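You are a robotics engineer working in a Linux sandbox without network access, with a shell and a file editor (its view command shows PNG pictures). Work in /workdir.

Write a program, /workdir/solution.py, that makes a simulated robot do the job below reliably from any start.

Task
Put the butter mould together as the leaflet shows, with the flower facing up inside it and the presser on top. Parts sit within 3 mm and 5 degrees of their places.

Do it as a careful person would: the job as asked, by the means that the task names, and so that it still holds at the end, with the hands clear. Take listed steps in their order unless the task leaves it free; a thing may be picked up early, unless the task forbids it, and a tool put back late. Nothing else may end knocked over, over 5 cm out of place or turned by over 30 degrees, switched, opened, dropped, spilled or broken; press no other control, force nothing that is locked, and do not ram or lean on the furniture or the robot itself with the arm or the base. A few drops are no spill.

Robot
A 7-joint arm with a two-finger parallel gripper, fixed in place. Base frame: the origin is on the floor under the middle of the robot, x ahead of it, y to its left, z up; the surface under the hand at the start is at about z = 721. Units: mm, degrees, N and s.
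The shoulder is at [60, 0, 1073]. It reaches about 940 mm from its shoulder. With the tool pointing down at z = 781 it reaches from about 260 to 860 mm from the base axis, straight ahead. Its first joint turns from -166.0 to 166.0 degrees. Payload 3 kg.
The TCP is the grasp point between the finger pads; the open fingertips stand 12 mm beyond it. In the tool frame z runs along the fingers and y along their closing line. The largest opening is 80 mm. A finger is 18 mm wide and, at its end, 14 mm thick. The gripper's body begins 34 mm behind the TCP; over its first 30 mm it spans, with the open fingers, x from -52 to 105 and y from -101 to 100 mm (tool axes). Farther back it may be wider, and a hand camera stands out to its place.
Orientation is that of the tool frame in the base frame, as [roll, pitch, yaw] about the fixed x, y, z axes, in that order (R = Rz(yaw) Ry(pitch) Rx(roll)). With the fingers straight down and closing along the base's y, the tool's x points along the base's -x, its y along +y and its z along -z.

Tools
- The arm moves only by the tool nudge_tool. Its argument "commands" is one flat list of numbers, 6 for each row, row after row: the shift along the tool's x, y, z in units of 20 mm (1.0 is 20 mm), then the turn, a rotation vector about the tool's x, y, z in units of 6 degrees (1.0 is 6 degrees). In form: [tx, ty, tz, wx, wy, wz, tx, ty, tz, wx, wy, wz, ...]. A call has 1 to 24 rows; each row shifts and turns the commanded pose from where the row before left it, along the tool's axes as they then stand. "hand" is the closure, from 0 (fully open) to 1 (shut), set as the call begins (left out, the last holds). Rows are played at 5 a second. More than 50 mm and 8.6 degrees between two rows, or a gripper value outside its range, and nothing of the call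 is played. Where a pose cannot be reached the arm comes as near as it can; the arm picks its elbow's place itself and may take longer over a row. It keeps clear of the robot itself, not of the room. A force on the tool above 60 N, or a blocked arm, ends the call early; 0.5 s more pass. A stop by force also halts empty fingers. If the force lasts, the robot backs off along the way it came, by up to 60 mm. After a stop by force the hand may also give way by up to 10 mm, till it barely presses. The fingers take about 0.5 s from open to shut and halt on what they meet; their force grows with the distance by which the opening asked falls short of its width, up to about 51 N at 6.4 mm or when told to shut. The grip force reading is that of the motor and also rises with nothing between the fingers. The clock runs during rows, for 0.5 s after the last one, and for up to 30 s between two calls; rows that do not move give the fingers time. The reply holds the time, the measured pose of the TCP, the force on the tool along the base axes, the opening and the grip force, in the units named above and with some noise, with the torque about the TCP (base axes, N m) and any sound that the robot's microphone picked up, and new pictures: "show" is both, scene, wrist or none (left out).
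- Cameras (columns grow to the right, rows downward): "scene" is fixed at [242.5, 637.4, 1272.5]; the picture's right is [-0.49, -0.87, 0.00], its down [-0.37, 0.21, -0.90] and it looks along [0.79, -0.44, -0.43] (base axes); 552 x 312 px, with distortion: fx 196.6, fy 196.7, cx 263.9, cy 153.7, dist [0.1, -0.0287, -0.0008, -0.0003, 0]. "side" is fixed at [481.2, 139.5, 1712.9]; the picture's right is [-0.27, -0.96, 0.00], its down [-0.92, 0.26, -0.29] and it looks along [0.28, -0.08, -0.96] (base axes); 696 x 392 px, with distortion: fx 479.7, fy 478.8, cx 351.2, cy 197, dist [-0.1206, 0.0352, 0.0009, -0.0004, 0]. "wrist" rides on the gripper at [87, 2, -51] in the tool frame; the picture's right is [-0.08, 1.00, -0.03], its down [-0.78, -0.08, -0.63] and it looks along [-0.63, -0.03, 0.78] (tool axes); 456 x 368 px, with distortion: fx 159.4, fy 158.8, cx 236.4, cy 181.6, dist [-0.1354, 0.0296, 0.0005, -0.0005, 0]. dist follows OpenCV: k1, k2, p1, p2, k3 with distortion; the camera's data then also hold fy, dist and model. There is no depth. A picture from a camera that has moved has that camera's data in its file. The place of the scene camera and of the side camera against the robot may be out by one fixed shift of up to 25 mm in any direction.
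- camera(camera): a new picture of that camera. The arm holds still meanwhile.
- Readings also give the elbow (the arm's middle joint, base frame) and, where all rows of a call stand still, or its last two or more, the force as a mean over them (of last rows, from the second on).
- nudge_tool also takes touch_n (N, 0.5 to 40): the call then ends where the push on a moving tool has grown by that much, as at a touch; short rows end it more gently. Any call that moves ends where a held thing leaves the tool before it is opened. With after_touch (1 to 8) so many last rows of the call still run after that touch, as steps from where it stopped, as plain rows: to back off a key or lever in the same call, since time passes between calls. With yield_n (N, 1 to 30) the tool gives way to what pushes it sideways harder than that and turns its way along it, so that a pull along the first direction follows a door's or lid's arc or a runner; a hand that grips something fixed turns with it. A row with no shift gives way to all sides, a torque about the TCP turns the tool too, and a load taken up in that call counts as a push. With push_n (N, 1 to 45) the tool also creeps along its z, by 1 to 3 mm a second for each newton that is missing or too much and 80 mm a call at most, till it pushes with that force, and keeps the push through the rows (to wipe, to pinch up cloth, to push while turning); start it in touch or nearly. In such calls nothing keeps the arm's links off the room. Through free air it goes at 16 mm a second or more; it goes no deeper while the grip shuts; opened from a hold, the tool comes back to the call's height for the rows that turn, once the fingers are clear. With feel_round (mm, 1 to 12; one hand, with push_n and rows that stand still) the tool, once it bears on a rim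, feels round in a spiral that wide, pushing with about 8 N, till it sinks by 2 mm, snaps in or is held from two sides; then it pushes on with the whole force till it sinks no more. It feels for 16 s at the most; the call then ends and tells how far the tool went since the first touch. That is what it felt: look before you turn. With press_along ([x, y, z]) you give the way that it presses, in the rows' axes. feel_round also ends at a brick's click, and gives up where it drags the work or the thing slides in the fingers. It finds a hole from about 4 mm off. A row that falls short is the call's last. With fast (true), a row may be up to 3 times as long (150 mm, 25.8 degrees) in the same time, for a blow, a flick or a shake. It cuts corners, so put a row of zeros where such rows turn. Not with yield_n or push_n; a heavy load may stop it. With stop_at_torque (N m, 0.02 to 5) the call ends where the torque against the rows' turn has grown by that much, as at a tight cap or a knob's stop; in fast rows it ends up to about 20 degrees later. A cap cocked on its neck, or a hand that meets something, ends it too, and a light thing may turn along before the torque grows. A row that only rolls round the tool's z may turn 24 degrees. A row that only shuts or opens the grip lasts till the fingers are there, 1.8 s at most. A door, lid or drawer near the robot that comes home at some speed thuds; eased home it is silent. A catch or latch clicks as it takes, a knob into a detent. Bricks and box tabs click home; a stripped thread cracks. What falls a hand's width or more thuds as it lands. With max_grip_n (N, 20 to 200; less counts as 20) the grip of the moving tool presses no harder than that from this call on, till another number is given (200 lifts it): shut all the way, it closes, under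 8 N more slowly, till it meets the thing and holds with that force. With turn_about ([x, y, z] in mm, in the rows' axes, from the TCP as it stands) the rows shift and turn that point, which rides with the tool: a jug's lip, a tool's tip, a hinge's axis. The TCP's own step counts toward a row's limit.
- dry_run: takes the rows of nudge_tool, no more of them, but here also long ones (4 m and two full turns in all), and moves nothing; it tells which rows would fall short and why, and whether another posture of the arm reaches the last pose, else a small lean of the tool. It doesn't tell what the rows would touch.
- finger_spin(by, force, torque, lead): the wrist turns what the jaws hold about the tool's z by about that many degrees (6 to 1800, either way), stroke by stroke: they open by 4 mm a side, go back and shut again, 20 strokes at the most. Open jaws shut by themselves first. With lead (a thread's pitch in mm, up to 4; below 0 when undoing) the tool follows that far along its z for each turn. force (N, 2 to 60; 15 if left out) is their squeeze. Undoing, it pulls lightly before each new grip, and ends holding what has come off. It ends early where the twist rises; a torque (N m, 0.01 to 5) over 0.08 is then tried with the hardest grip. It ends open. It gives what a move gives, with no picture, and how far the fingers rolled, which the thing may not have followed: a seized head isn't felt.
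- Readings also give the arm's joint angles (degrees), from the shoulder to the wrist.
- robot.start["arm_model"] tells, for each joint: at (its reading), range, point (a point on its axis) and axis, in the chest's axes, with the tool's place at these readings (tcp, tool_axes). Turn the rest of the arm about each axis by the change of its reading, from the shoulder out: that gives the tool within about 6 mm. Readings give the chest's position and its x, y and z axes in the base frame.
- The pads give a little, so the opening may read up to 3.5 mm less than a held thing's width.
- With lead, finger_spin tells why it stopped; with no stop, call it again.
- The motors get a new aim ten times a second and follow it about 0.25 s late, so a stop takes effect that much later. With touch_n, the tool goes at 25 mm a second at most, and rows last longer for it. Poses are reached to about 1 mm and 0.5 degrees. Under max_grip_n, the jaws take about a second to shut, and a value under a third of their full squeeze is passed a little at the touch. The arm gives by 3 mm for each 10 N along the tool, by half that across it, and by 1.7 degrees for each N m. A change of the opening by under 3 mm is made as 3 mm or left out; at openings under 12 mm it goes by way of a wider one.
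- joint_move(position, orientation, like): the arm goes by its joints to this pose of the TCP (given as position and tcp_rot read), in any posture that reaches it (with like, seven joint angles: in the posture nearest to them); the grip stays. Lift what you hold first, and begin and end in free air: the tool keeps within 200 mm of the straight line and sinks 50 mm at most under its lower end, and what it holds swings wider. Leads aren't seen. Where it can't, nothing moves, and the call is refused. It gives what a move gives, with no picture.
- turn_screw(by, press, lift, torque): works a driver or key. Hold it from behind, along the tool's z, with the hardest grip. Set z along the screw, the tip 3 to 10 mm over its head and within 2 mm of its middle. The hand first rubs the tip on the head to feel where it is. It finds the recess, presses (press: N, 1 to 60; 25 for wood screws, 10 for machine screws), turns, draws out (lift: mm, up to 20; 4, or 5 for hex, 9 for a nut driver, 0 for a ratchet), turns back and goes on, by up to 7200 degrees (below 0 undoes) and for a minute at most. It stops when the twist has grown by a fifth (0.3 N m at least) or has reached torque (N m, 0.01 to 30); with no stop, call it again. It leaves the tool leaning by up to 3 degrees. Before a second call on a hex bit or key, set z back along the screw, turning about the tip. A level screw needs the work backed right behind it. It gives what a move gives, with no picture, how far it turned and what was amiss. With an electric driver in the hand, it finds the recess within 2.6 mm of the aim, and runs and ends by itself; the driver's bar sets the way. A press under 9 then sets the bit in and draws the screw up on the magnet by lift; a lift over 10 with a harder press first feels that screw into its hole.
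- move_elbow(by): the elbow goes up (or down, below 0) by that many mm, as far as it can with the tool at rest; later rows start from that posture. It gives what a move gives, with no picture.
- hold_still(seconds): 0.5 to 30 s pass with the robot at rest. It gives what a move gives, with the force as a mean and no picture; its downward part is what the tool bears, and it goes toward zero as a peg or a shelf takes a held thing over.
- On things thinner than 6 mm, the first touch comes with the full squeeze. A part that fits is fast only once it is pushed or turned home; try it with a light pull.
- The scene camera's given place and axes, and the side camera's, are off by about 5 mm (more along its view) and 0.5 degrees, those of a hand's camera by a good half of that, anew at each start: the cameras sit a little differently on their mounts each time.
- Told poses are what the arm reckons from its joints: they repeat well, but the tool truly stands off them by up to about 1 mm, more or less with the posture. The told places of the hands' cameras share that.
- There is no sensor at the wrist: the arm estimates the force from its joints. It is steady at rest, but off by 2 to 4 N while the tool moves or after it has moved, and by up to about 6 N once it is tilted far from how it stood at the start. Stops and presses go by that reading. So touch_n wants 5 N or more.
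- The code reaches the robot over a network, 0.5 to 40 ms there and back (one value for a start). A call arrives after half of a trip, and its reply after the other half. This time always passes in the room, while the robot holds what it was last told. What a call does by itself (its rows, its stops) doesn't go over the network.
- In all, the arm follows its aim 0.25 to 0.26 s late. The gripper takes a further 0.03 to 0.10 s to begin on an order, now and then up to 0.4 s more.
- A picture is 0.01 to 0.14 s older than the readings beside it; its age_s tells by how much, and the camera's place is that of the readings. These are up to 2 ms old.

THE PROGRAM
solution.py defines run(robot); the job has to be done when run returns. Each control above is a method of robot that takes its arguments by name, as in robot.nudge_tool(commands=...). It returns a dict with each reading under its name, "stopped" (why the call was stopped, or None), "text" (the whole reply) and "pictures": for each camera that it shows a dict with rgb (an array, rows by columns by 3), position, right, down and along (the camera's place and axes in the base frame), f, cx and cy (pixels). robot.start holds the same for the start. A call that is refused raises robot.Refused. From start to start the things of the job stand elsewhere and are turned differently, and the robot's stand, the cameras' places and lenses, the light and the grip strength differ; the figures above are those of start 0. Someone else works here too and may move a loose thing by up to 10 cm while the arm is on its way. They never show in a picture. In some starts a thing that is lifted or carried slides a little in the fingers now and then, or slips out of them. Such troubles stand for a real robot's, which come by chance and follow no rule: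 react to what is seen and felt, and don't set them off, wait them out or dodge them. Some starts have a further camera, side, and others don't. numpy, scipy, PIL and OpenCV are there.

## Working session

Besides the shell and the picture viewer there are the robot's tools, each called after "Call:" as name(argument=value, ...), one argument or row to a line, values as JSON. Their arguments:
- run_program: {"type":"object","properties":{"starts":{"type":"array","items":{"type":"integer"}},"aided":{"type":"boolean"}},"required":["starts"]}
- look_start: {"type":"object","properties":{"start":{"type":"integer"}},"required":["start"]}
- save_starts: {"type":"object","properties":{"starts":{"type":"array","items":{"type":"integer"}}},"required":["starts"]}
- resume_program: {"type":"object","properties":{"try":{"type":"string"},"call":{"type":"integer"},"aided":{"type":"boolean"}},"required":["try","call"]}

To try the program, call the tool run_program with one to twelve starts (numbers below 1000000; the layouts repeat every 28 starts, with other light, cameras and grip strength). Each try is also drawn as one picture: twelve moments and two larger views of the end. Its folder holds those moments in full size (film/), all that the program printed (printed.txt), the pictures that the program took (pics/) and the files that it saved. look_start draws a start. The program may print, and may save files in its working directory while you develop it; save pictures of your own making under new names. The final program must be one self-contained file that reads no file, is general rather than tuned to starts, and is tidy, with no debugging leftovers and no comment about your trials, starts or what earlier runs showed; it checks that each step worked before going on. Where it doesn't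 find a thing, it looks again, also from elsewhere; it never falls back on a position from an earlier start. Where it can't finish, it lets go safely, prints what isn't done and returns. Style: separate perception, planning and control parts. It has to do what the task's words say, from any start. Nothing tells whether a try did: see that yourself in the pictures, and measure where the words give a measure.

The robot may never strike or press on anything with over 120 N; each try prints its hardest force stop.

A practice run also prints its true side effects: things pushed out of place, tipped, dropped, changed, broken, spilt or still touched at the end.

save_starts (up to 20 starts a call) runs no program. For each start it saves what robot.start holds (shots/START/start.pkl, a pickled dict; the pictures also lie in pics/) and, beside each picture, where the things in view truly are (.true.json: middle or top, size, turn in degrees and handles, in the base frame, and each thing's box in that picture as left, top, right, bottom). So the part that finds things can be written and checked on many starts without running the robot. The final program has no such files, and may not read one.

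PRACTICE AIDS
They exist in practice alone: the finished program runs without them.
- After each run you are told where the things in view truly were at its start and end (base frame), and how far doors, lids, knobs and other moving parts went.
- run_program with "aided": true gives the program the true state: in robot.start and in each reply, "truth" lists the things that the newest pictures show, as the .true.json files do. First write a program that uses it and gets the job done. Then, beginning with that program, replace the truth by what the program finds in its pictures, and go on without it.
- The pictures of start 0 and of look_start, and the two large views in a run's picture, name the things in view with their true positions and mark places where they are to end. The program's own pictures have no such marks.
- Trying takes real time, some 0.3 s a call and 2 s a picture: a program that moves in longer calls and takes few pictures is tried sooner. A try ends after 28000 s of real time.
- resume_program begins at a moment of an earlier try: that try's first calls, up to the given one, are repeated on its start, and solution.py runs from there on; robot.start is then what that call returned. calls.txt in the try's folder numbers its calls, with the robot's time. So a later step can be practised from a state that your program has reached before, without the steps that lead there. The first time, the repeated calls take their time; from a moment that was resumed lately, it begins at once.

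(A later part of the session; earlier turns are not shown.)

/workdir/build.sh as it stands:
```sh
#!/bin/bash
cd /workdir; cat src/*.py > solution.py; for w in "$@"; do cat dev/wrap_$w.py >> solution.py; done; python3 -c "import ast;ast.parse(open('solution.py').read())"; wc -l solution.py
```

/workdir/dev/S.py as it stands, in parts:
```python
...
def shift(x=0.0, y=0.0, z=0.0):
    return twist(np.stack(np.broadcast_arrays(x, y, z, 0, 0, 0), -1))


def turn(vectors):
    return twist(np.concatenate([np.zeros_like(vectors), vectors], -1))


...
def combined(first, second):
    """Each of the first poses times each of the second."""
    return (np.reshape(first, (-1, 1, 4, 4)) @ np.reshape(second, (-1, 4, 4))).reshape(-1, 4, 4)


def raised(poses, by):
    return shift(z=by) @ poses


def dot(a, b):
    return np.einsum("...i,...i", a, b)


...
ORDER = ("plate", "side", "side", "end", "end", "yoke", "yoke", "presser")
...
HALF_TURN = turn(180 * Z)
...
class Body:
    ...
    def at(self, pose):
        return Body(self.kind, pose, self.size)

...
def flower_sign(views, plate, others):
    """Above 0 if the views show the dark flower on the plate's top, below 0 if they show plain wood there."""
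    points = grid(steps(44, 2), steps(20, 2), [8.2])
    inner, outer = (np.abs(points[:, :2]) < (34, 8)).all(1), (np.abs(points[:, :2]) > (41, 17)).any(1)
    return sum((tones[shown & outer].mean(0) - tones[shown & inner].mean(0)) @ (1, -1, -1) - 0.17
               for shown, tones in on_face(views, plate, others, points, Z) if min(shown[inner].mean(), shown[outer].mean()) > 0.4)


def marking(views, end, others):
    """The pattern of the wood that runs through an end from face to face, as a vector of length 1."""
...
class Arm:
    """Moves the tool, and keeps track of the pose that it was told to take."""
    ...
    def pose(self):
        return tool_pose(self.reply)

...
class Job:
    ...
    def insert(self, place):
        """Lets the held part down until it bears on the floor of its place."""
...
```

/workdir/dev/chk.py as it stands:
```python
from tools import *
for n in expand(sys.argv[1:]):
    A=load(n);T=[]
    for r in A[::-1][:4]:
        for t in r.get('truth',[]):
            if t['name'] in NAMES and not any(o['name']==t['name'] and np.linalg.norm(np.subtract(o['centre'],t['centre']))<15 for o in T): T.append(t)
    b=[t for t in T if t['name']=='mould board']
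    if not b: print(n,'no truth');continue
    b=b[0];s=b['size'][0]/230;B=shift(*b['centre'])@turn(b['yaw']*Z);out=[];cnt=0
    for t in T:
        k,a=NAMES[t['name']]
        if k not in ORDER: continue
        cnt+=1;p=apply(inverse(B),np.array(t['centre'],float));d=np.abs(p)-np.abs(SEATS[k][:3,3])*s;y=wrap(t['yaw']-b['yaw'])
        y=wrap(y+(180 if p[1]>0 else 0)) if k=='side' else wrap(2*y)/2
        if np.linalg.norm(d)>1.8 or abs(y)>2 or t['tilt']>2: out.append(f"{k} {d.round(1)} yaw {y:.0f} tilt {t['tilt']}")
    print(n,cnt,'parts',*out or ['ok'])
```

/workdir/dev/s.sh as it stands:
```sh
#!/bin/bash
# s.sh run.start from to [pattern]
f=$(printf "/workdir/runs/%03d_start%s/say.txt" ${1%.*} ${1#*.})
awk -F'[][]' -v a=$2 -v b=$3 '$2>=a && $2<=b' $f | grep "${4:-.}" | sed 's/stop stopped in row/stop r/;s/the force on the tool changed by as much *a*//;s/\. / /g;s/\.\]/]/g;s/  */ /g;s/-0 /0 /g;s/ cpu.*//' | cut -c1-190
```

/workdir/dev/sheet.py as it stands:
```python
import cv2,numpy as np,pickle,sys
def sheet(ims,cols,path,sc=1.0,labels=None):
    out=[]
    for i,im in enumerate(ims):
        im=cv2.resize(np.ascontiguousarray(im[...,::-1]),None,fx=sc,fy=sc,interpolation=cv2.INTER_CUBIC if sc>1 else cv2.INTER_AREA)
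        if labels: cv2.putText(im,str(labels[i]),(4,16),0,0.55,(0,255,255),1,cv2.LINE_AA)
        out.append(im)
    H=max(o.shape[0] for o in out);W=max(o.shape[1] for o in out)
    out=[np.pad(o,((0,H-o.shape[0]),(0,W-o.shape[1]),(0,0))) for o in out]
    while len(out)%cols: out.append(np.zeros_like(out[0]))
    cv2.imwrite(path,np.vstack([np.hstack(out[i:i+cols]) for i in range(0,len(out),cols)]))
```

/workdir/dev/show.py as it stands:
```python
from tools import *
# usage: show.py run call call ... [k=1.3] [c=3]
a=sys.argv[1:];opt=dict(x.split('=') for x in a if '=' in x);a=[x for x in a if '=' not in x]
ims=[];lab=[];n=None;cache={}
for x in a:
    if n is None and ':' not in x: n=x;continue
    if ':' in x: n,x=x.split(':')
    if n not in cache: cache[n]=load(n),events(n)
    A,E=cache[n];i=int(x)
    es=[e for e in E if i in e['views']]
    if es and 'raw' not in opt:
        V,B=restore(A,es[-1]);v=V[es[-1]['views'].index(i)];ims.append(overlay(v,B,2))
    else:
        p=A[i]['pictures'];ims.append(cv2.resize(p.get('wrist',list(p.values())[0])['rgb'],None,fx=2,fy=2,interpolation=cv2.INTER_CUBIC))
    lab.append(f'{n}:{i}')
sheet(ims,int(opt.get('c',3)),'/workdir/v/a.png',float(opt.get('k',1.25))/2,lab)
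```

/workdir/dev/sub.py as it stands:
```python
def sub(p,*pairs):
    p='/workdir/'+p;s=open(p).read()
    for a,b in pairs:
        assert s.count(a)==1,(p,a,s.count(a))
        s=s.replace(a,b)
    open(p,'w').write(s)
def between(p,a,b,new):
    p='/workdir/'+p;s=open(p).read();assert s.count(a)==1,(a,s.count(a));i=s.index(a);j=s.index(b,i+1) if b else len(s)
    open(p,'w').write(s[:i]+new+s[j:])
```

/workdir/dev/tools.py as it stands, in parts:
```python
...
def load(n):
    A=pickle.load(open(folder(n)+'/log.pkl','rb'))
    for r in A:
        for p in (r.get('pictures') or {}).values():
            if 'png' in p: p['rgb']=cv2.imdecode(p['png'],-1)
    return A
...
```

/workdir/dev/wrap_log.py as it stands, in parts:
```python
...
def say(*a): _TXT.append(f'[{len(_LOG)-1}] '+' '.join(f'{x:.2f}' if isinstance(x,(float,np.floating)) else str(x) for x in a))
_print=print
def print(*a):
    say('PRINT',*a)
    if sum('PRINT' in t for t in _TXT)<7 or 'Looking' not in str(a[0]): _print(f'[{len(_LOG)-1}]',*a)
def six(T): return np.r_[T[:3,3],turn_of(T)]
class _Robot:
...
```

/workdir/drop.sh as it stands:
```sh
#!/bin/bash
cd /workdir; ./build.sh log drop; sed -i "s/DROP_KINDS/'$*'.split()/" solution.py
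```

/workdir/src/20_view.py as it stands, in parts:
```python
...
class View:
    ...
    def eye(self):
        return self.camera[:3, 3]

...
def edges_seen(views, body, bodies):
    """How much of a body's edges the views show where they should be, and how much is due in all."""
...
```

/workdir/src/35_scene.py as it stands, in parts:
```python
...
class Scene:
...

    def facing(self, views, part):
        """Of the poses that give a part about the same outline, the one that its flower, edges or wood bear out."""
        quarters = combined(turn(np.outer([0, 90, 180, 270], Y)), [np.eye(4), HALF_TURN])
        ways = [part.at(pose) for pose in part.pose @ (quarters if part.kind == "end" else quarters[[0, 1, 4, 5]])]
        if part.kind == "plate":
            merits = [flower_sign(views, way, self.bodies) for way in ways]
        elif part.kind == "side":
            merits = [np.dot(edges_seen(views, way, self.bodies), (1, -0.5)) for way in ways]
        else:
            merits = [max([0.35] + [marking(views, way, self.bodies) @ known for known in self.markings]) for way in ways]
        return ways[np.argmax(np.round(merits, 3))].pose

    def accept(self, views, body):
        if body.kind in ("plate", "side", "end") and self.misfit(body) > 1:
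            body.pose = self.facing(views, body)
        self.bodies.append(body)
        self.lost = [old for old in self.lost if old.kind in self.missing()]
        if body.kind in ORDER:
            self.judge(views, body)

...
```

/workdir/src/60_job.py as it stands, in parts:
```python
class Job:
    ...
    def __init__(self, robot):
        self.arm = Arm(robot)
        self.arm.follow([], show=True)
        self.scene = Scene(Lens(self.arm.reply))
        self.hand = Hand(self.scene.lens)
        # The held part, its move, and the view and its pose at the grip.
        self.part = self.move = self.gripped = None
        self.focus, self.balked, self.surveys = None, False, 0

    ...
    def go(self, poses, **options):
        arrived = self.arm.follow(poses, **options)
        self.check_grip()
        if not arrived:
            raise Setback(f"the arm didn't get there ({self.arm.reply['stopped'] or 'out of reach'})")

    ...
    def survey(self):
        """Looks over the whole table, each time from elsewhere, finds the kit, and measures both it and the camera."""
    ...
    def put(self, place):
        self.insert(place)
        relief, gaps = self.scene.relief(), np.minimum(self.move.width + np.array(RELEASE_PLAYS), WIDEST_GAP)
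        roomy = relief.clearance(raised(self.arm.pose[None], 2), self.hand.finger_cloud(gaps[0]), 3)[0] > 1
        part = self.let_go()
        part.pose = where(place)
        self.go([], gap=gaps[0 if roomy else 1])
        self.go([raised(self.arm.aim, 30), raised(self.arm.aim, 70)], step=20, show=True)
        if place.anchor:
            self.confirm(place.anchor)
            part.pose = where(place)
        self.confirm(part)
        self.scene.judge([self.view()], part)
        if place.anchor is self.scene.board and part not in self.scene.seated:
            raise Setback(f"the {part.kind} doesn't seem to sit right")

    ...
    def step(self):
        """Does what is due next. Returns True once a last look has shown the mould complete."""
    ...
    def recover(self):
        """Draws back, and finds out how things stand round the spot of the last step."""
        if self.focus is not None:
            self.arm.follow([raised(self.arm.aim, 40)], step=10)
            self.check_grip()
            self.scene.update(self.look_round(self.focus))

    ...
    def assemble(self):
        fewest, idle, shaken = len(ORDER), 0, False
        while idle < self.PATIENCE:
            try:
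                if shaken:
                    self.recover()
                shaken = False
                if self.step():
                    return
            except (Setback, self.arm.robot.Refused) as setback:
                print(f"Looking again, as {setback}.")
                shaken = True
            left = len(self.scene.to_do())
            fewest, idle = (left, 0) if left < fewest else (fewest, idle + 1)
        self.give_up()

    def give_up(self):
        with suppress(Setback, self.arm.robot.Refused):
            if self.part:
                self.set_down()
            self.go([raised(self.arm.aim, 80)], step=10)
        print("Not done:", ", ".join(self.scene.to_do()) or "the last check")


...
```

```bash
cd /workdir && python3 - <<'E'
import sys;sys.path.insert(0,'dev')
from sub import *
between('src/35_scene.py','    def facing(','    def accept(','''    def facing(self, views, part):
        """Of the poses that give a part about the same outline, the one that its flower, edges or wood bear out."""
        def sign(way):
            if way.kind == "plate":
                return flower_sign(views, way, self.bodies)
            if way.kind == "side":
                return np.dot(edges_seen(views, way, self.bodies), (0.02, -0.01))
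            return max((marking(views, way, self.bodies) @ known for known in self.markings), default=0)

        turns = turn(np.outer(np.arange(0, 360, 90 if part.kind == "end" else 180), Y))
        return max(part.pose @ combined(turns, [np.eye(4), HALF_TURN]), key=lambda pose: sign(part.at(pose)) + 0.1 * pose[2, 2])

''')
E
grep -n "def facing" -A20 src/35_scene.py | tail -9; ./dev/s.sh 11.20 95 200 | grep -v "track board\|track l\|track sh" | awk '!/track .* 4 0.9/' | cut -c1-150
```

```text
175-    def accept(self, views, body):
176-        if body.kind in ("plate", "side", "end") and self.misfit(body) > 1:
177-            body.pose = self.facing(views, body)
178-        self.bodies.append(body)
179-        self.lost = [old for old in self.lost if old.kind in self.missing()]
180-        if body.kind in ORDER:
181-            self.judge(views, body)
182-
183-    def search(self, views, kind):
[97] let go yoke [-0.8 0.2 47 0 0.2 0.1] [ 40 35 -31 108 33 45 -107]
[97] PRINT Looking again, as the yoke has slipped out of the fingers.
[102] track side 4 0.87 [-0.1 0 0.2 -0.1 -0.2 0 ]
[102] track end 4 0.88 [0 -0.3 0 0 0 -0.9]
[102] track end 4 0.84 [-2.7 0 0.1 0 0 -1.1]
[102] track presser 4 0.84 [0 0.6 0 0 0 0.4]
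[102] track side 4 0.66 [-0.6 4.5 -3.1 1.6 2.3 -0.8]
[102] track plate 4 0.85 [ 0 0.8 0 0 0 0.4]
[102] search presser [785 98 757] [ 0 0 1] [0.84 0.84 0.84 0.81]
[102] search yoke [664 -54 723] [ 0 1 -0] [0.94 0.94 0.54 0.48]
[102] UPDATE todo 4 missing []
[103] MOVE side [600 146 758] up [0 0 1] grip [ 0 0 19] [0 1 0] lean 3 5 open 32 [ 489 2 29 -168] [659 5 45 50] to long stand [0 0 1]
[105] track side 1 0.64 [ 2.3 -7.4 8.1 4.9 4 0.5]
[105] PRINT Looking again, as the side is not where it was.
[110] track side 4 0.85 [ 0.2 -0.1 -0.1 0 -0.5 0.1]
[110] track end 4 0.76 [ 0.4 0.8 0 0 0 0.1]
[110] track end 4 0.71 [ 0.4 -0.4 0 0 0 0.1]
[110] track plate 4 0.82 [-0.3 1.1 0 0 0 0 ]
[110] track presser 4 0.89 [ 0.2 -0.3 0 0 0 -0.1]
[110] UPDATE todo 4 missing []
[111] MOVE side [599 154 762] up [0 0.1 1 ] grip [ 0 0 19] [ 0 -1 0] lean 7 0 open 32 [487 16 28 24] [670 0 51 46] to long stand [ 0 0 1]
[112] track side 1 0.88 [-0.2 -0.1 0.3 0.2 0 0 ]
[114] track side 1 0.68 [-0.1 0 1.3 -0.2 0.8 0 ]
[120] stop r 8: [765.6, 266.6, 775.2] [-2.2, 0.7, -0.6] 12.00
[120] let go side [-178.8 -97 -5.5 0 0 -31.6] [ 48 71 -45 66 50 62 26]
[122] track side 1 0.87 [-0.3 -0.4 0 0.1 0 -0.1]
[123] MOVE side [766 266 755] up [0 0 1] grip [ 0 0 19] [0 1 0] lean 0 0 open 32 [ 673 0 51 -134] [ 479 0 25 -171] to board [0 0 1]
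[125] track side 1 0.89 [ 0.6 0.6 0.2 -0.3 0 0 ]
[127] track side 1 0.73 [ 0 -0.1 0.5 0 0.1 0 ]
[133] stop r 7: [599.1, 149.9, 780.5] [-0.9, -0.4, -2.4] 12.00
[133] let go side [-0.7 -0.4 -0.1 0 0 0 ] [ 35 33 -17 123 22 26 -186]
[135] track side 1 0.92 [-0.4 0.5 0.4 -0.1 0.6 -0.2]
[136] MOVE yoke [664 -54 723] up [ 0 1 -0] grip [-4 10 9] [0 0 -1] lean 20 70 open 45 [ 552 38 33 -120] [598 33 97 18] to None [-1 0 0]
[137] track yoke 1 0.81 [ 0.9 0 0.3 0 0.2 0 ]
[139] track yoke 1 0.59 [ 1 0 -0.7 0 -0.6 0 ]
[146] stop r 3: [505.9, -162.1, 769.9] [-2.0, 0.7, -1.6] 25.00
[146] let go yoke [257.3 -46 -20.8 59.1 75.2 -59.3] [ -4 62 -37 92 56 114 4]
[148] track yoke 1 0.30 [ 0.1 -8.5 0.4 -5 0 0 ]
[148] PRINT Looking again, as the yoke is not where it was.
[153] track side 4 0.76 [ 0.1 0.3 -0.1 0.1 0.4 0.2]
[153] track yoke 4 0.18 [ 0.2 -0.5 2.8 11.5 0 0 ]
[153] search yoke [ 490 -142 723] [0 1 0] [0.94 0.57 0.55 0.53]
[153] UPDATE todo 3 missing []
[154] MOVE yoke [ 490 -142 723] up [0 1 0] grip [10 10 9] [0 0 -1] lean 45 45 open 45 [553 15 72 -10] [ 533 30 70 -159] to None [ 1 0 0]
[155] track yoke 1 0.88 [ 0.3 0 0 0 -0.1 0 ]
[157] track yoke 1 0.77 [ 0.2 0 0 0 0 0 ]
[163] stop r 3: [521.6, -155.8, 777.0] [-3.1, 2.3, 0.4] 25.20
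[163] let go yoke [257.2 -45.4 -19.9 -59 -75.4 -58.8] [ -3 42 -28 110 46 79 -169]
[165] track yoke 1 0.06 [0 1 -0.2 0.1 0 0 ]
[165] PRINT Looking again, as the yoke is not where it was.
[170] track side 4 0.74 [ 0.2 0.5 -0.2 0.2 0.3 0.3]
[170] track yoke 4 0.08 [0 0.2 -0.6 0.3 0 0 ]
[170] search yoke [ 573 -169 723] [ 0 1 -0] [0.94 0.58 0.54 0.53]
[170] UPDATE todo 3 missing []
[171] MOVE yoke [ 573 -169 723] up [ 0 1 -0] grip [-10 10 9] [0 0 1] lean 45 45 open 45 [608 24 77 -20] [ 485 44 61 -156] to None [-1 0 0]
[172] track yoke 1 0.88 [-0.5 0 0.2 0 -0.1 0 ]
[174] track yoke 1 0.72 [ 0.2 0 -0.1 0 0.1 0 ]
[177] stop r 16: the held thing left the tool; the command [507.4, -159.1, 806.0] [-0.1, 1.3, -1.0] 0.00
[177] let go yoke [-259.1 40.5 7.5 -55.8 72.6 68.9] [ -23 28 -6 124 42 61 -146]
[177] PRINT Looking again, as the yoke has slipped out of the fingers.
[182] track side 4 0.78 [ 0.1 0.4 -0.3 0 0.5 0.2]
[182] search yoke [ 522 -105 723] [0 1 0] [0.93 0.56 0.56 0.56]
[182] UPDATE todo 3 missing []
[183] would fall short row 11 (row 11: joint 5 at its end (1 is at the shoulder); short by 12.0 mm and 25.0 degrees; another posture of the arm reache
[184] MOVE yoke [ 522 -105 723] up [0 1 0] grip [ 4 10 9] [0 0 1] lean 20 70 open 45 [ 436 45 28 -146] [339 15 70 -0] to None [ 1 0 0]
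[186] track yoke 1 0.79 [-0.7 0 0.3 0 -0.1 0 ]
[188] track yoke 1 0.61 [-0.5 0 -0.9 0 -0.4 0 ]
[195] stop r 3: [499.0, -156.7, 770.2] [-2.1, 1.8, 3.4] 24.80
[195] let go yoke [-257 45.8 -20.3 -12.6 -89.4 -12.8] [-53 32 22 150 160 66 -12]
[197] track yoke 1 0.25 [0 8 -7.8 4.4 0 0 ]
[197] PRINT Looking again, as the yoke is not where it was.
```

```bash
cd /workdir && ./dev/s.sh 11.20 200 400 | grep -v "track board\|track l\|track sh\|stop r\|would fall" | awk '!/track .* 4 0.[789]/ && !/track .* 1 0.[789]/' | cut -c1-150; cd dev; python3 show.py 11.20 144 148 165 k=1.1
```

```text
[202] track yoke 4 0.22 [ 0.1 11.4 0.1 -9 0 0 ]
[202] search yoke [ 467 -161 723] [0 1 0] [0.94 0.6 0.54 0.53]
[202] UPDATE todo 3 missing []
[203] out of reach, approached as far as the arm can row 1
[204] MOVE yoke [ 467 -161 723] up [0 1 0] grip [-4 10 9] [0 0 -1] lean 20 70 open 45 [ 416 61 23 -143] [598 33 97 18] to None [-1 0 0]
[207] track yoke 1 0.68 [ 1 0 -0.7 0 0 0 ]
[214] let go yoke [256.3 -45.2 -20.3 59.2 75.2 -59.2] [-50 54 17 96 23 92 26]
[216] track yoke 1 0.30 [ 0.1 -9.4 2.5 -8.6 0 0 ]
[216] PRINT Looking again, as the yoke is not where it was.
[221] track yoke 4 0.10 [ 0.2 17.6 17.1 0.8 0 0 ]
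[221] search yoke [ 490 -185 737] [0 0 -1] [0.92 0.63 0.6 0.58]
[221] UPDATE todo 3 missing []
[222] MOVE yoke [ 490 -185 737] up [0 0 -1] grip [44 0 -9] [0 -1 -0] lean 45 45 open 34 [584 18 77 -14] [ 426 68 50 -149] to None [ 1 0 0]
[228] let go yoke [256.6 -45.1 9.6 -28.3 -86.5 -28.7] [ -78 25 47 139 49 37 -136]
[228] PRINT Looking again, as the yoke has slipped out of the fingers.
[233] search yoke [ 495 -162 767] [ 1 0 0] [0.89 0.56 0.56 0.52]
[233] UPDATE todo 3 missing []
[234] MOVE yoke [ 495 -162 767] up [ 1 0 0] grip [20 0 19] [ 0 -1 -0] lean 60 30 open 34 [506 50 75 -22] [ 454 47 41 -149] to None [0 0 1]
[244] let go yoke [256.9 -44.6 -50.3 0 -0.1 -16.1] [ -85 49 50 132 -21 31 -102]
[247] MOVE yoke [ 510 -151 737] up [0 0 1] grip [ 2 0 22] [0 1 0] lean 10 10 open 34 [416 30 20 54] [544 17 36 80] to board [ 0 0 1]
[251] track yoke 1 0.63 [-0.1 0.1 0 0 0 0 ]
[257] let go yoke [ 0.2 0.4 -0.3 -0.2 0 0 ] [-12 38 22 109 -6 35 95]
[260] MOVE yoke [ 744 -237 737] up [ 0 0 1] grip [ 2 0 22] [0 1 0] lean 10 10 open 34 [679 4 62 -20] [408 23 26 -61] to board [0 0 1]
[263] track yoke 1 0.61 [ 0.4 -0.5 0 0 0 -0.2]
[269] let go yoke [ 0.2 -1.3 -0.5 -0.1 -0.1 0.1] [-32 28 44 135 -53 37 -41]
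[272] MOVE presser [785 98 757] up [ 0 0 1] grip [ 0 0 24] [-1 0 0] lean 0 0 open 48 [ 650 0 47 -166] [469 0 29 -84] to board [0 0 1]
[277] PRINT DROP presser 6 16
[280] let go presser [ 71.4 -15.9 71.1 -0.2 0.3 31.3] [-38 41 54 108 -42 53 -92]
[280] PRINT Looking again, as the presser has slipped out of the fingers.
[285] search presser [858 62 735] [0 0.99 -0.16] [0.85 0.84 0.6 0.6 ]
[285] UPDATE todo 1 missing []
[286] MOVE presser [858 62 735] up [0 1 -0.2] grip [ 0 14 19] [1 0 0] lean 11 11 open 48 [711 7 49 31] [ 454 13 29 -157] to None [ 0 1 -0.2]
[289] track presser 1 0.48 [ 0.9 0.2 1.4 0 0 0 ]
[295] let go presser [ 79.8 256.4 -61.2 96.5 28.8 25 ] [ -70 49 48 126 -53 41 -113]
[299] MOVE presser [ 550 -144 735] up [ 0 1 -0.2] grip [-3 11 26] [-0.97 -0.26 0 ] lean 24 80 open 48 [446 65 26 99] [522 73 86 19] to None [0 0 1]
[303] track presser 1 0.67 [-0.3 -0.2 -1.2 0 0.8 -0.1]
[309] let go presser [ 80.6 256.2 -36 -0.2 0.1 -46.2] [-99 77 57 120 14 49 52]
[312] MOVE presser [ 550 -145 757] up [ 0 0 1] grip [ 0 0 24] [ 0.5 -0.87 0 ] lean 5 5 open 48 [448 1 28 -5] [486 3 36 -21] to board [0 0 1]
[321] let go presser [ 0.1 -0.8 -0.4 0 0 0 ] [-42 45 56 119 -52 51 10]
[323] track presser 1 0.64 [ 0.1 -2.5 -0.3 -3 0 0.3]
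[323] PRINT Looking again, as the presser doesn't seem to sit right.
[328] track presser 4 0.69 [-0.3 1.8 0.4 2.6 -0.3 -0.3]
[328] search presser [602 121 795] [0 0.01 1 ] [0.69 0.69 0.59 0.56]
[328] UPDATE todo 0 missing []
[332] track presser 4 0.69 [ 0.1 1.3 -0.2 0.5 0 -0.1]
[332] UPDATE todo 0 missing []
```

View /workdir/v/a.png

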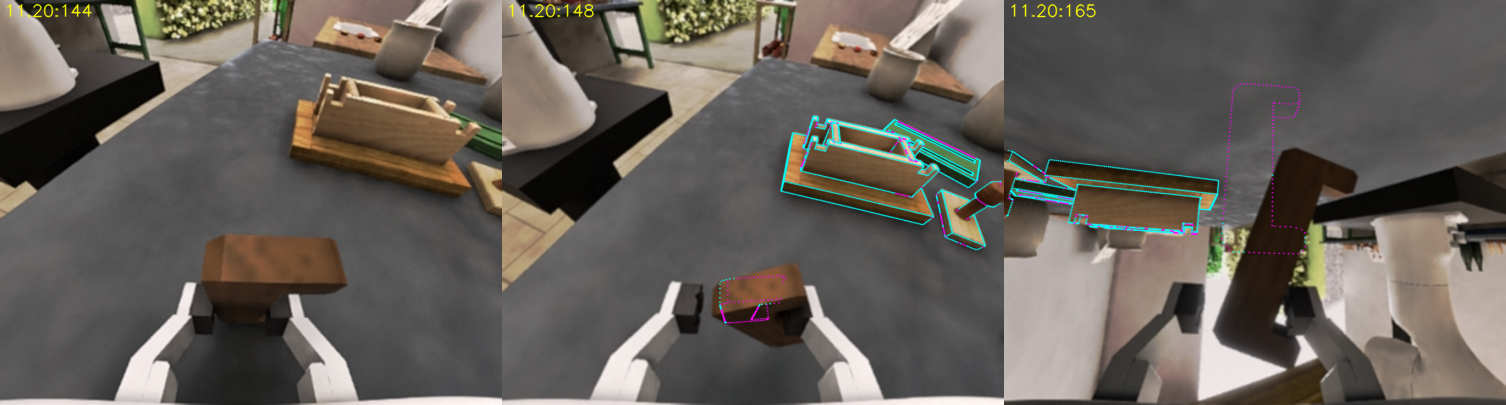

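```bash
cd /workdir && python3 - <<'E'
import sys;sys.path.insert(0,'dev')
from sub import *
sub('src/60_job.py',
('''        self.go([], gap=gaps[0 if roomy else 1])
        self.go([raised(self.arm.aim, 30), raised(self.arm.aim, 70)], step=20, show=True)
''','''        self.go([], gap=gaps[0 if roomy else 1])
        back = self.arm.aim @ shift(z=-35)
        self.go([back, raised(back, 35)], step=20, show=True)
'''),
('''        fewest, idle, shaken = len(ORDER), 0, False
        while idle < self.PATIENCE:
            try:
                if shaken:
                    self.recover()
                shaken = False
                if self.step():
                    return
            except (Setback, self.arm.robot.Refused) as setback:
                print(f"Looking again, as {setback}.")
                shaken = True
''','''        fewest, idle, setbacks = len(ORDER), 0, 0
        while idle < self.PATIENCE:
            try:
                if setbacks:
                    self.recover()
                if setbacks % 4 == 3:
                    self.survey()
                if self.step():
                    return
                setbacks = 0
            except self.troubles as trouble:
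                print(f"Looking again: {trouble}.")
                setbacks += 1
'''),
("with suppress(Setback, self.arm.robot.Refused):","with suppress(*self.troubles):"),
('''        self.arm = Arm(robot)
''','''        self.arm, self.troubles = Arm(robot), (Setback, robot.Refused, ValueError, cv2.error)
'''))
sub('dev/wrap_log.py',("def print(*a):\n    say('PRINT',*a)","def print(*a):\n    import sys\n    if isinstance(sys.exc_info()[1],(ValueError,cv2.error)): a+=(traceback.format_exc()[-600:],)\n    say('PRINT',*a)"))
E
./drop.sh side end
```

```text
1883 solution.py
```

Call:
run_program(
  starts=[21,24,26,27],
  aided=true,
)

```text
start 21: the program ran to its end; ended at 615 s after 237 calls; force stops 0; side effects: none; picture: runs/013_start21/film.png
truly, at the start (base frame, mm): mould board middle [599.0, 11.0, 738.0], turned -101.0 degrees; mould side middle [683.0, 206.0, 765.0], turned 158.0 degrees; mould end middle [746.0, -58.0, 760.0], turned 55.0 degrees; mould yoke middle [528.0, -271.0, 747.0], turned -138.0 degrees; mould side middle [705.0, 260.0, 765.0], turned -22.0 degrees; mould end middle [713.0, -105.0, 760.0], turned 55.0 degrees; mould yoke middle [670.0, -230.0, 747.0], turned 134.0 degrees; flower plate middle [854.0, 51.0, 735.0], turned 56.0 degrees; butter presser middle [855.0, -69.0, 766.0], turned -8.0 degrees
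truly, at the end (base frame, mm): mould board middle [599.0, 11.0, 738.0], turned -101.0 degrees; mould side middle [628.0, 5.0, 770.0], turned 79.0 degrees; mould end middle [589.0, -41.0, 775.0], turned 78.0 degrees; mould yoke middle [613.0, 81.0, 795.0], turned -101.0 degrees; mould side middle [570.0, 17.0, 770.0], turned -101.0 degrees; mould end middle [610.0, 63.0, 775.0], turned 79.0 degrees; mould yoke middle [585.0, -60.0, 795.0], turned -101.0 degrees; flower plate middle [599.0, 12.0, 756.0], turned 79.0 degrees; butter presser middle [599.0, 10.0, 803.0], turned -102.0 degrees; short drying stand middle [730.0, -81.0, 736.0], turned -125.0 degrees; long drying stand middle [694.0, 233.0, 736.0], turned -22.0 degrees
[15] Looking again: the plate is not where it was.
[24] Looking again: the plate is not where it was.
[50] Looking again: the side has slipped out of the fingers.
[118] Looking again: the end has slipped out of the fingers.
calls 238 cpu 124

start 24: the program ran to its end; ended at 445 s after 196 calls; force stops 0; side effects: none; picture: runs/013_start24/film.png
truly, at the start (base frame, mm): mould board middle [586.0, 95.0, 724.0], turned 71.0 degrees; mould side middle [544.0, 306.0, 750.0], turned -143.0 degrees; mould end middle [738.0, -40.0, 746.0], turned 125.0 degrees; mould yoke middle [609.0, -92.0, 733.0], turned -60.0 degrees; mould side middle [510.0, 352.0, 750.0], turned 37.0 degrees; mould end middle [770.0, -86.0, 746.0], turned 125.0 degrees; mould yoke middle [568.0, -172.0, 733.0], turned -90.0 degrees; flower plate middle [781.0, 254.0, 721.0], turned -143.0 degrees; butter presser middle [797.0, 104.0, 752.0], turned 19.0 degrees; short drying stand middle [754.0, -63.0, 722.0], turned -55.0 degrees
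truly, at the end (base frame, mm): mould board middle [586.0, 95.0, 724.0], turned 71.0 degrees; mould side middle [558.0, 105.0, 756.0], turned -109.0 degrees; mould end middle [603.0, 145.0, 761.0], turned 71.0 degrees; mould yoke middle [609.0, 163.0, 781.0], turned 71.0 degrees; mould side middle [614.0, 85.0, 756.0], turned 71.0 degrees; mould end middle [569.0, 46.0, 761.0], turned 71.0 degrees; mould yoke middle [563.0, 28.0, 781.0], turned -109.0 degrees; flower plate middle [586.0, 95.0, 742.0], turned -109.0 degrees; butter presser middle [587.0, 94.0, 788.0], turned -109.0 degrees; short drying stand middle [754.0, -63.0, 722.0], turned -55.0 degrees; long drying stand middle [527.0, 329.0, 722.0], turned 37.0 degrees; butter mould leaflet middle [990.0, 155.0, 855.0], turned -84.0 degrees
[32] Looking again: the side has slipped out of the fingers.
[71] Looking again: the end has slipped out of the fingers.
[119] Looking again: the yoke has slipped out of the fingers.
[155] Looking again: the arm didn't get there (out of reach).
calls 197 cpu 69

start 26: the program ran to its end; ended at 357 s after 147 calls; force stops 0; side effects: none; picture: runs/013_start26/film.png
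truly, at the start (base frame, mm): mould board middle [595.0, 271.0, 725.0], turned 1.0 degrees; mould side middle [568.0, 454.0, 751.0], turned -179.0 degrees; mould end middle [732.0, 106.0, 746.0], turned 91.0 degrees; mould yoke middle [664.0, 104.0, 734.0], turned -171.0 degrees; mould side middle [567.0, 510.0, 751.0], turned 1.0 degrees; mould end middle [733.0, 50.0, 746.0], turned 91.0 degrees; mould yoke middle [468.0, 48.0, 734.0], turned 74.0 degrees; flower plate middle [787.0, 319.0, 722.0], turned -13.0 degrees; butter presser middle [767.0, 218.0, 753.0], turned -125.0 degrees; stoneware butter crock middle [653.0, -240.0, 765.0], turned -40.0 degrees; short drying stand middle [732.0, 78.0, 723.0], turned -89.0 degrees
truly, at the end (base frame, mm): mould board middle [595.0, 272.0, 725.0], turned 0.0 degrees; mould side middle [595.0, 301.0, 757.0], turned -180.0 degrees; mould end middle [544.0, 272.0, 761.0], turned 0.0 degrees; mould yoke middle [525.0, 272.0, 781.0], turned -179.0 degrees; mould side middle [595.0, 243.0, 757.0], turned 1.0 degrees; mould end middle [647.0, 273.0, 761.0], turned -180.0 degrees; mould yoke middle [665.0, 273.0, 781.0], turned 1.0 degrees; flower plate middle [596.0, 273.0, 743.0], turned -180.0 degrees; butter presser middle [595.0, 271.0, 788.0], turned -179.0 degrees; short drying stand middle [732.0, 78.0, 723.0], turned -89.0 degrees; long drying stand middle [567.0, 482.0, 723.0], turned 0.0 degrees; butter mould leaflet middle [993.0, 258.0, 852.0], turned -90.0 degrees
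[35] Looking again: the side has slipped out of the fingers.
[77] Looking again: the end has slipped out of the fingers.
calls 148 cpu 61

start 27: the program ran to its end; ended at 564 s after 217 calls; force stops 0; side effects: none; picture: runs/013_start27/film.png
truly, at the start (base frame, mm): mould board middle [664.0, 26.0, 722.0], turned 77.0 degrees; mould side middle [647.0, 231.0, 749.0], turned 156.0 degrees; mould end middle [740.0, -182.0, 744.0], turned 117.0 degrees; mould yoke middle [839.0, 74.0, 732.0], turned 74.0 degrees; mould side middle [671.0, 284.0, 749.0], turned -24.0 degrees; mould end middle [766.0, -234.0, 744.0], turned 117.0 degrees; mould yoke middle [489.0, -145.0, 732.0], turned -34.0 degrees; flower plate middle [846.0, 215.0, 719.0], turned 95.0 degrees; butter presser middle [801.0, -59.0, 751.0], turned 93.0 degrees; long drying stand middle [659.0, 257.0, 720.0], turned -24.0 degrees; stoneware butter crock middle [700.0, 554.0, 779.0], turned -147.0 degrees
truly, at the end (base frame, mm): mould board middle [664.0, 26.0, 722.0], turned 76.0 degrees; mould side middle [693.0, 18.0, 755.0], turned 76.0 degrees; mould end middle [677.0, 78.0, 760.0], turned -104.0 degrees; mould yoke middle [647.0, -46.0, 780.0], turned -104.0 degrees; mould side middle [635.0, 33.0, 755.0], turned -104.0 degrees; mould end middle [651.0, -26.0, 760.0], turned -104.0 degrees; mould yoke middle [682.0, 96.0, 780.0], turned -104.0 degrees; flower plate middle [664.0, 26.0, 740.0], turned -104.0 degrees; butter presser middle [664.0, 26.0, 788.0], turned 76.0 degrees; long drying stand middle [658.0, 256.0, 720.0], turned -25.0 degrees; short drying stand middle [754.0, -209.0, 720.0], turned -63.0 degrees; butter mould leaflet middle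 [1008.0, 38.0, 843.0], turned -93.0 degrees
[45] Looking again: the arm didn't get there (the held thing left the tool).
[54] Looking again: the arm didn't get there (out of reach).
[63] Looking again: the arm didn't get there (out of reach).
[109] Looking again: the end has slipped out of the fingers.
calls 218 cpu 99
```

```bash
cd /workdir && python3 dev/chk.py 13; cat > dev/b.sh <<'E'
#!/bin/bash
/workdir/dev/s.sh $1 $2 $3 | grep -v "track board [14] 0.[6-9]\|track l\|track sh\|stop r [0-9]*: \[\|accept" | awk '!/track .* 4 0.[789]/ && !/track .* 1 0.[789]/ && !/search .*\] \[(0.9|1)/' | cut -c1-${4:-150}
E
chmod +x dev/b.sh; dev/b.sh 13.21 12 45; echo; dev/b.sh 13.24 119 175;echo; dev/b.sh 13.27 40 75 230
```

```text
13.21 8 parts ok
13.24 8 parts ok
13.26 8 parts ok
13.27 8 parts ok
[12] MOVE plate [855 52 736] up [0 0 1] grip [ 3 0 12] [ 0 -1 -0] lean 15 15 open 66 [692 17 45 -66] [ 467 38 24 -113] to board [0 0 1]
[15] track plate 1 0.40 [ 0.1 0.4 0 0 0 0 ]
[15] PRINT Looking again: the plate is not where it was.
[20] search presser [856 -69 767] [ 0 0 1] [0.82 0.77 0.77 0.74]
[20] search plate [854 52 736] [0 0 1] [0.86]
[20] UPDATE todo 8 missing []
[21] MOVE plate [854 52 736] up [0 0 1] grip [1 0 7] [ 0 -1 -0] lean 10 10 open 66 [700 11 49 -61] [ 464 28 21 -103] to board [0 0 1]
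[24] track plate 1 0.41 [ 0.5 0.3 0 0 0 0 ]
[24] PRINT Looking again: the plate is not where it was.
[29] search presser [856 -69 767] [ 0 0 1] [0.82 0.76 0.75 0.74]
[29] search plate [855 52 736] [0 0 1] [0.86]
[29] UPDATE todo 8 missing []
[30] MOVE plate [855 52 736] up [0 0 1] grip [1 0 7] [ 0 -1 -0] lean 10 10 open 66 [700 11 49 -61] [ 464 28 21 -103] to board [0 0 1]
[33] track plate 1 0.45 [ 0.5 0.2 0 0 0 0 ]
[39] let go plate [ 0 0.3 -0.4 0 0.4 0 ] [-18 33 17 128 1 19 -84]
[42] MOVE side [684 207 765] up [0 0 1] grip [ 0 0 18] [0 1 0] lean 1 0 open 31 [ 576 1 37 -139] [487 0 27 -78] to board [ 0 0 1]

[119] stop r 4: the held thing left the tool; the commande [586.9, -97.5, 859.0] [-0.5, -1.7, 3.3] 0.00
[119] let go yoke [-79.9 88.8 57.5 0.2 0.1 52.9] [ 12 19 -22 130 13 32 -54]
[119] PRINT Looking again: the yoke has slipped out of the fingers.
[124] UPDATE todo 2 missing []
[125] MOVE yoke [579 -98 721] up [0 1 0] grip [27 12 8] [0 0 1] lean 15 75 open 44 [524 27 14 -50] [336 35 75 0] to None [ 1 0 0]
[135] let go yoke [ 2.3 -261 -20 46.2 -81 46 ] [ -5 29 -9 151 -144 72 4]
[138] would fall short row 8, 9, 10, 11 (row 8: joint 5, 6 at its end (1 is at the shoulder); short by 8.0 mm and 16.0 degrees; another posture of the
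[139] would fall short row 9, 10, 11 (row 9: joint 5, 6 at its end (1 is at the shoulder); short by 11.0 mm and 23.0 degrees; another posture of the a
[140] would fall short row 10, 11 (row 10: joint 5, 6 at its end (1 is at the shoulder); short by 15.0 mm and 31.0 degrees; another posture of the arm
[141] would fall short row 8, 9, 10, 11, 12 (row 8: joint 5, 6 at its end (1 is at the shoulder); short by 5.0 mm and 23.0 degrees; another posture of
[142] would fall short row 8, 9, 10, 11, 12 (row 8: joint 5, 6 at its end (1 is at the shoulder); short by 6.0 mm and 24.0 degrees; another posture of
[143] would fall short row 8, 9, 10, 11 (row 8: joint 5, 6 at its end (1 is at the shoulder); short by 9.0 mm and 32.0 degrees; another posture of the
[144] would fall short row 8, 9, 10, 11 (row 8: joint 5, 6 at its end (1 is at the shoulder); short by 4.0 mm and 8.0 degrees; another posture of the 
[145] would fall short row 10, 11 (row 10: joint 5, 6 at its end (1 is at the shoulder); short by 3.0 mm and 6.0 degrees; another posture of the arm r
[146] would fall short row 8, 9, 10, 11 (row 8: joint 5, 6 at its end (1 is at the shoulder); short by 64.0 mm and 17.0 degrees; another posture of th
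[147] would fall short row 8, 9, 10, 11 (row 8: joint 5, 6 at its end (1 is at the shoulder); short by 36.0 mm and 10.0 degrees; another posture of th
[148] would fall short row 3, 4, 7 (row 3: joint 5 at its end (1 is at the shoulder); short by 14.0 mm and 40.0 degrees; another posture of the arm re
[149] MOVE yoke [ 480 -220 763] up [ 1 0 -0] grip [51 0 3] [0 1 0] lean 50 40 open 33 [ 411 82 50 -153] [454 110 26 -35] to board [0 0 1]
[150] out of reach, approached as far as the arm can row 21 (row 21: joint 5, 6 at its end (1 is at the shoulder); short by 2.0 mm and 3.0 degrees)
[155] PRINT Looking again: the arm didn't get there (out of reach).
[160] UPDATE todo 2 missing []
[161] MOVE yoke [36 2 36] up [-0.7 0 -0.8] grip [51 0 3] [-0.04 1 0 ] lean 25 41 open 33 [432 31 49 44] [589 15 74 -13] to None [0 0 1]
[165] let go yoke [ 1.9 -261 -50.2 0 0.1 19 ] [-45 54 29 95 -37 81 0]
[168] MOVE yoke [ 478 -222 734] up [0 0 1] grip [ 2 0 22] [0 1 0] lean 10 10 open 33 [433 10 28 -19] [520 8 42 28] to board [ 0 0 1]

[42] PRINT DROP side 9 14
[45] PRINT Looking again: the arm didn't get there (the held thing left the tool).
[50] UPDATE todo 7 missing []
[51] MOVE side [ 0 0 18] up [ 0 0 -1] grip [ 0 0 18] [0 1 -0] lean 25 0 open 32 [576 28 59 53] [554 0 33 -75] to board [0 0 1]
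[54] PRINT Looking again: the arm didn't get there (out of reach).
[59] search side [671 281 750] [0 0.01 1 ] [0.85 0.85]
[59] UPDATE todo 7 missing []
[60] MOVE side [ 0 0 18] up [ 0 0 -1] grip [ 0 0 18] [0 1 -0] lean 25 0 open 32 [552 28 57 52] [554 0 33 -75] to board [0 0 1]
[63] PRINT Looking again: the arm didn't get there (out of reach).
[68] search side [671 282 750] [0 0.02 1 ] [0.84 0.84]
[68] UPDATE todo 7 missing []
```

```bash
cd /workdir/dev && ./b.sh 13.27 68 108; python3 - <<'E'
from tools import *
A=load('13.27')
for i in (43,44,45,46,52,53,54,55,63):
    r=A[i];print(i,r['call'][0],len(r['call'][1].get('commands',[]))//6,r['position'],r['ft_force'],r['finger_gap'],r['stopped'],[ (t['centre'],t['tilt']) for t in r.get('truth',[]) if t['name']=='mould side'], list((r.get('pictures') or {})))
print(A[54]['text'][:900])
E
python3 show.py 13.21 13 15 13.27:47 k=1.1
```

```text
[68] search side [671 282 750] [0 0.02 1 ] [0.84 0.84]
[68] UPDATE todo 7 missing []
[78] track board 6 0.92 [-0.1 0 0 0 0 0 ]
[78] track end 6 0.94 [-0.2 -0.1 0 0 0 0.1]
[78] track end 6 0.91 [-0.1 -0.1 0 0 0 -0.1]
[78] track presser 6 0.89 [-0.3 0.1 0 0 0 -0.1]
[78] track plate 6 0.88 [-0.3 -0.4 0 0 0 -0.1]
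[78] track yoke 6 0.94 [ 0.5 0.1 0 0 0 0.5]
[78] track yoke 6 0.91 [ 0.9 -0.8 0 0 0 -0.8]
[78] track side 6 0.88 [ 0.3 0.1 -0.2 -0.5 0 -0.1]
[78] UPDATE todo 7 missing []
[78] CAL [ 1.42 1.66 4.22 0.27 -0.02 0.08] 0.97 711.24 [168.9 169.2] []
[79] MOVE side [ 0 0 18] up [ 0 0 -1] grip [ 0 0 18] [0 1 -0] lean 25 0 open 32 [553 28 57 52] [554 0 33 -75] to board [0 0 1]
[86] let go side [ 0.4 -0.7 3.4 0.2 -0.7 0.2] [ 24 42 -23 106 26 38 -92]
[88] track side 1 0.68 [ 1.3 0.5 3 0.9 -4.2 0.2]
[89] MOVE side [671 282 749] up [0 0 1] grip [ 0 0 19] [ 0 -1 0] lean 0 0 open 32 [ 592 0 37 -131] [497 0 26 -73] to board [0 0 1]
[98] let go side [ 0.1 0 0.1 0 -0.1 0.1] [ 26 37 -21 119 26 29 -90]
[101] MOVE end [ 740 -182 745] up [0 0 1] grip [ 0 0 15] [0 1 0] lean 0 0 open 30 [624 1 41 -41] [ 542 0 31 -159] to board [0 0 1]
[106] PRINT DROP end 9 24
43 nudge_tool 9 [684.0, 60.8, 815.1] [0.2, 0.6, -0.3] 11.5 None [([684.0, 61.0, 797.0], 0), ([670.0, 282.0, 749.0], 0)] []
44 nudge_tool 3 [694.1, 18.2, 812.7] [-0.7, 1.6, 0.6] 25.5 None [([686.0, 55.0, 780.0], 4), ([670.0, 282.0, 749.0], 0)] []
45 nudge_tool 2 [694.1, 18.4, 812.5] [-1.0, 1.8, 0.6] 11.0 None [([702.0, 53.0, 780.0], 0), ([670.0, 282.0, 749.0], 0)] []
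46 nudge_tool 4 [693.8, 18.4, 852.7] [0.8, 0.7, 0.2] 11.0 None [([702.0, 53.0, 821.0], 0), ([670.0, 282.0, 749.0], 0)] []
52 nudge_tool 24 [693.8, 17.3, 812.8] [-0.9, 1.2, -1.7] 11.0 None [([702.0, 53.0, 781.0], 1), ([670.0, 282.0, 749.0], 0)] ['wrist']
53 nudge_tool 4 [693.6, 18.0, 799.4] [0.9, 0.1, -1.3] 11.0 None [([702.0, 54.0, 768.0], 2), ([670.0, 282.0, 749.0], 0)] ['wrist']
54 nudge_tool 5 [694.7, 17.3, 792.7] [-5.1, -3.8, 13.3] 11.0 None [([702.0, 54.0, 762.0], 3), ([670.0, 282.0, 749.0], 0)] []
55 nudge_tool 4 [693.7, 20.0, 825.6] [0.2, -1.3, -1.0] 11.0 None [([701.0, 56.0, 794.0], 2), ([670.0, 282.0, 749.0], 0)] []
63 nudge_tool 6 [694.8, 17.9, 792.1] [-5.1, -0.7, 11.5] 11.0 None [([702.0, 54.0, 762.0], 3), ([670.0, 282.0, 749.0], 0)] []
time: 148.1
position: [694.7, 17.3, 792.7]
tcp_rot: [179.8, 1.5, -103.8]
ft_force: [-5.1, -3.8, 13.3]
wrist_torque: [0.87, 0.05, 0.13]
finger_gap: 11.0
gripper_force: 55.1
joint angles: [15.3, 39.7, -14.3, 106.5, 18.2, 35.9, -86.9]
elbow: [318.9, 50.1, 1265.2]
joints allow a turn about the tool's z of: [230.0, -170.0]
chest position: [-0.4, 0.0, 1073.2]
chest axes: [[1.0, 0.0, 0.0004], [0.0, 1.0, 0.0001], [-0.0004, -0.0001, 1.0]]
```

View /workdir/v/a.png

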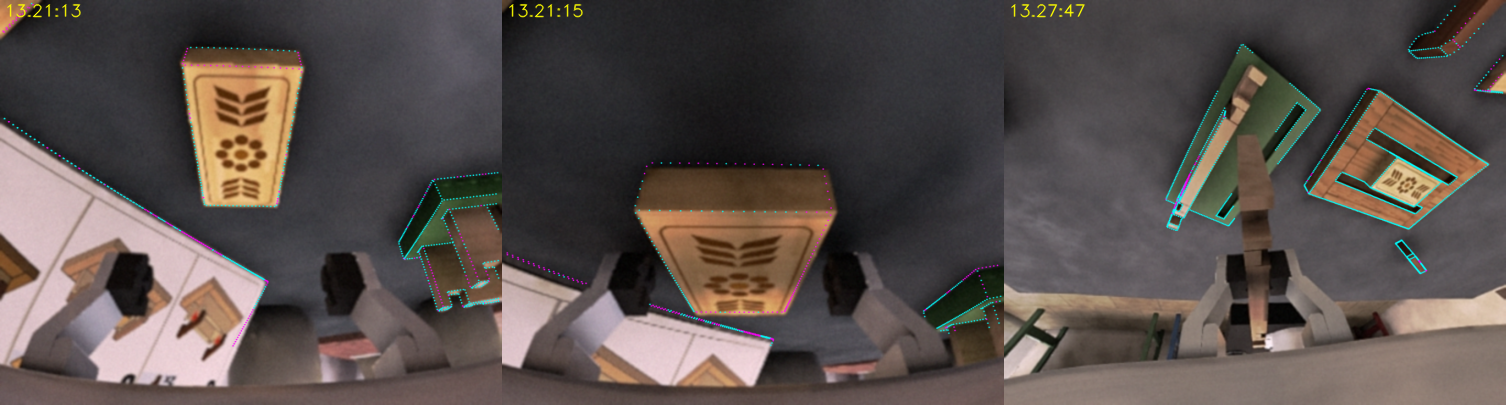

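```bash
cd /workdir/dev && for r in 21 24 26 27; do echo "== $r"; ./s.sh 13.$r 30 400 "MOVE side\|MOVE end\|PRINT\|NOMOVE" | sed 's/ open .* to / to /' | cut -c1-140; done
```

```text
== 21
[42] MOVE side [684 207 765] up [0 0 1] grip [ 0 0 18] [0 1 0] lean 1 0 to board [ 0 0 1]
[47] PRINT DROP side 5 14
[50] PRINT Looking again: the side has slipped out of the fingers.
[56] MOVE side [639 117 755] up [-0.2 -1 0.1] grip [-3 -7 0] [ 0 0 -1] lean 16 65 to None [-1 0 0]
[69] MOVE side [408 317 814] up [-1 0 -0] grip [-4 0 28] [ 0 -1 0] lean 65 25 to long stand [ 0 0 1]
[82] MOVE side [685 207 765] up [0 0 1] grip [ 0 0 18] [0 1 0] lean 0 0 to board [ 0 0 1]
[95] MOVE side [706 261 765] up [0 0 1] grip [ 0 0 18] [ 0 -1 0] lean 5 5 to board [0 0 1]
[110] MOVE end [ 713 -104 760] up [0 0 1] grip [ 0 0 14] [0 1 0] lean 0 0 to board [0 0 1]
[115] PRINT DROP end 3 10
[118] PRINT Looking again: the end has slipped out of the fingers.
[124] MOVE end [706 25 736] up [0 1 -0.1] grip [-1 10 0] [0 0 -1] lean 6 5 to None [0 1 0]
[137] MOVE end [404 318 733] up [ 0 1 -0] grip [-20 11 0] [0 0 -1] lean 20 70 to None [-1 0 0]
[149] MOVE end [406 321 756] up [-1 0 0] grip [-15 0 14] [0 1 0] lean 65 25 to short stand [0 0 1]
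[162] MOVE end [ 712 -104 761] up [0 0 1] grip [ 0 0 14] [0 1 0] lean 1 0 to board [0 0 1]
[174] MOVE end [746 -57 760] up [ 0 0 1] grip [ 0 0 14] [0 1 0] lean 5 5 to board [0 0 1]
[204] PRINT Looking again: the yoke has slipped out of the fingers.
== 24
[32] PRINT Looking again: the side has slipped out of the fingers.
[38] MOVE side [509 351 751] up [0 0 1] grip [ 0 0 18] [0 1 0] lean 5 5 to board [ 0 0 1]
[51] MOVE side [544 306 751] up [0 0 1] grip [ 0 0 18] [ 0 -1 0] lean 5 5 to board [0 0 1]
[63] MOVE end [738 -39 746] up [ 0 0 1] grip [ 0 0 14] [0 1 0] lean 5 5 to board [0 0 1]
[68] PRINT DROP end 4 13
[71] PRINT Looking again: the end has slipped out of the fingers.
[77] MOVE end [703 12 741] up [ 0 0 1] grip [ 0 0 19] [0 1 0] lean 5 5 to board [0 0 1]
[89] MOVE end [771 -86 746] up [0 0 1] grip [ 0 0 14] [ 0 -1 0] lean 5 5 to board [0 0 1]
[119] PRINT Looking again: the yoke has slipped out of the fingers.
[155] PRINT Looking again: the arm didn't get there (out of reach).
== 26
[32] PRINT DROP side 2 8
[35] PRINT Looking again: the side has slipped out of the fingers.
[41] MOVE side [554 402 745] up [0 0 1] grip [ 0 0 18] [ 0 -1 0] lean 0 0 to board [0 0 1]
[53] MOVE side [567 509 751] up [0 0 1] grip [ 0 0 18] [0 1 0] lean 1 0 to board [ 0 0 1]
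[68] MOVE end [732 50 746] up [0 0 1] grip [ 0 0 14] [0 1 0] lean 0 0 to board [0 0 1]
[74] PRINT DROP end 8 17
[77] PRINT Looking again: the end has slipped out of the fingers.
[83] MOVE end [680 175 740] up [0 0 1] grip [ 0 0 24] [ 0 -1 0] lean 0 0 to board [ 0 0 1]
[96] MOVE end [732 106 746] up [0 0 1] grip [-1 0 20] [ 0 -1 0] lean 5 5 to board [ 0 0 1]
== 27
[37] MOVE side [648 230 750] up [0 0 1] grip [ 0 0 18] [0 1 0] lean 0 0 to board [ 0 0 1]
[42] PRINT DROP side 9 14
[45] PRINT Looking again: the arm didn't get there (the held thing left the tool).
[51] MOVE side [ 0 0 18] up [ 0 0 -1] grip [ 0 0 18] [0 1 -0] lean 25 0 to board [0 0 1]
[54] PRINT Looking again: the arm didn't get there (out of reach).
[60] MOVE side [ 0 0 18] up [ 0 0 -1] grip [ 0 0 18] [0 1 -0] lean 25 0 to board [0 0 1]
[63] PRINT Looking again: the arm didn't get there (out of reach).
[79] MOVE side [ 0 0 18] up [ 0 0 -1] grip [ 0 0 18] [0 1 -0] lean 25 0 to board [0 0 1]
[89] MOVE side [671 282 749] up [0 0 1] grip [ 0 0 19] [ 0 -1 0] lean 0 0 to board [0 0 1]
[101] MOVE end [ 740 -182 745] up [0 0 1] grip [ 0 0 15] [0 1 0] lean 0 0 to board [0 0 1]
[106] PRINT DROP end 9 24
[109] PRINT Looking again: the end has slipped out of the fingers.
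[115] MOVE side [695 22 760] up [0 0 1] grip [ 0 0 18] [0 1 0] lean 3 0 to long stand [0 0 1]
[119] PRINT Looking again: the side is not where it was.
[125] MOVE side [702 53 761] up [0.1 0 1 ] grip [ 0 0 19] [0 1 0] lean 4 0 to long stand [0 0 1]
[137] MOVE side [646 229 750] up [0 0 1] grip [ 0 0 19] [0 1 0] lean 0 0 to board [0 0 1]
[149] MOVE end [ 719 -108 739] up [0 0 1] grip [ 0 0 24] [0 1 0] lean 0 0 to board [0 0 1]
[162] MOVE end [ 767 -234 745] up [0 0 1] grip [ 0 0 15] [ 0 -1 0] lean 1 0 to board [ 0 0 1]
```

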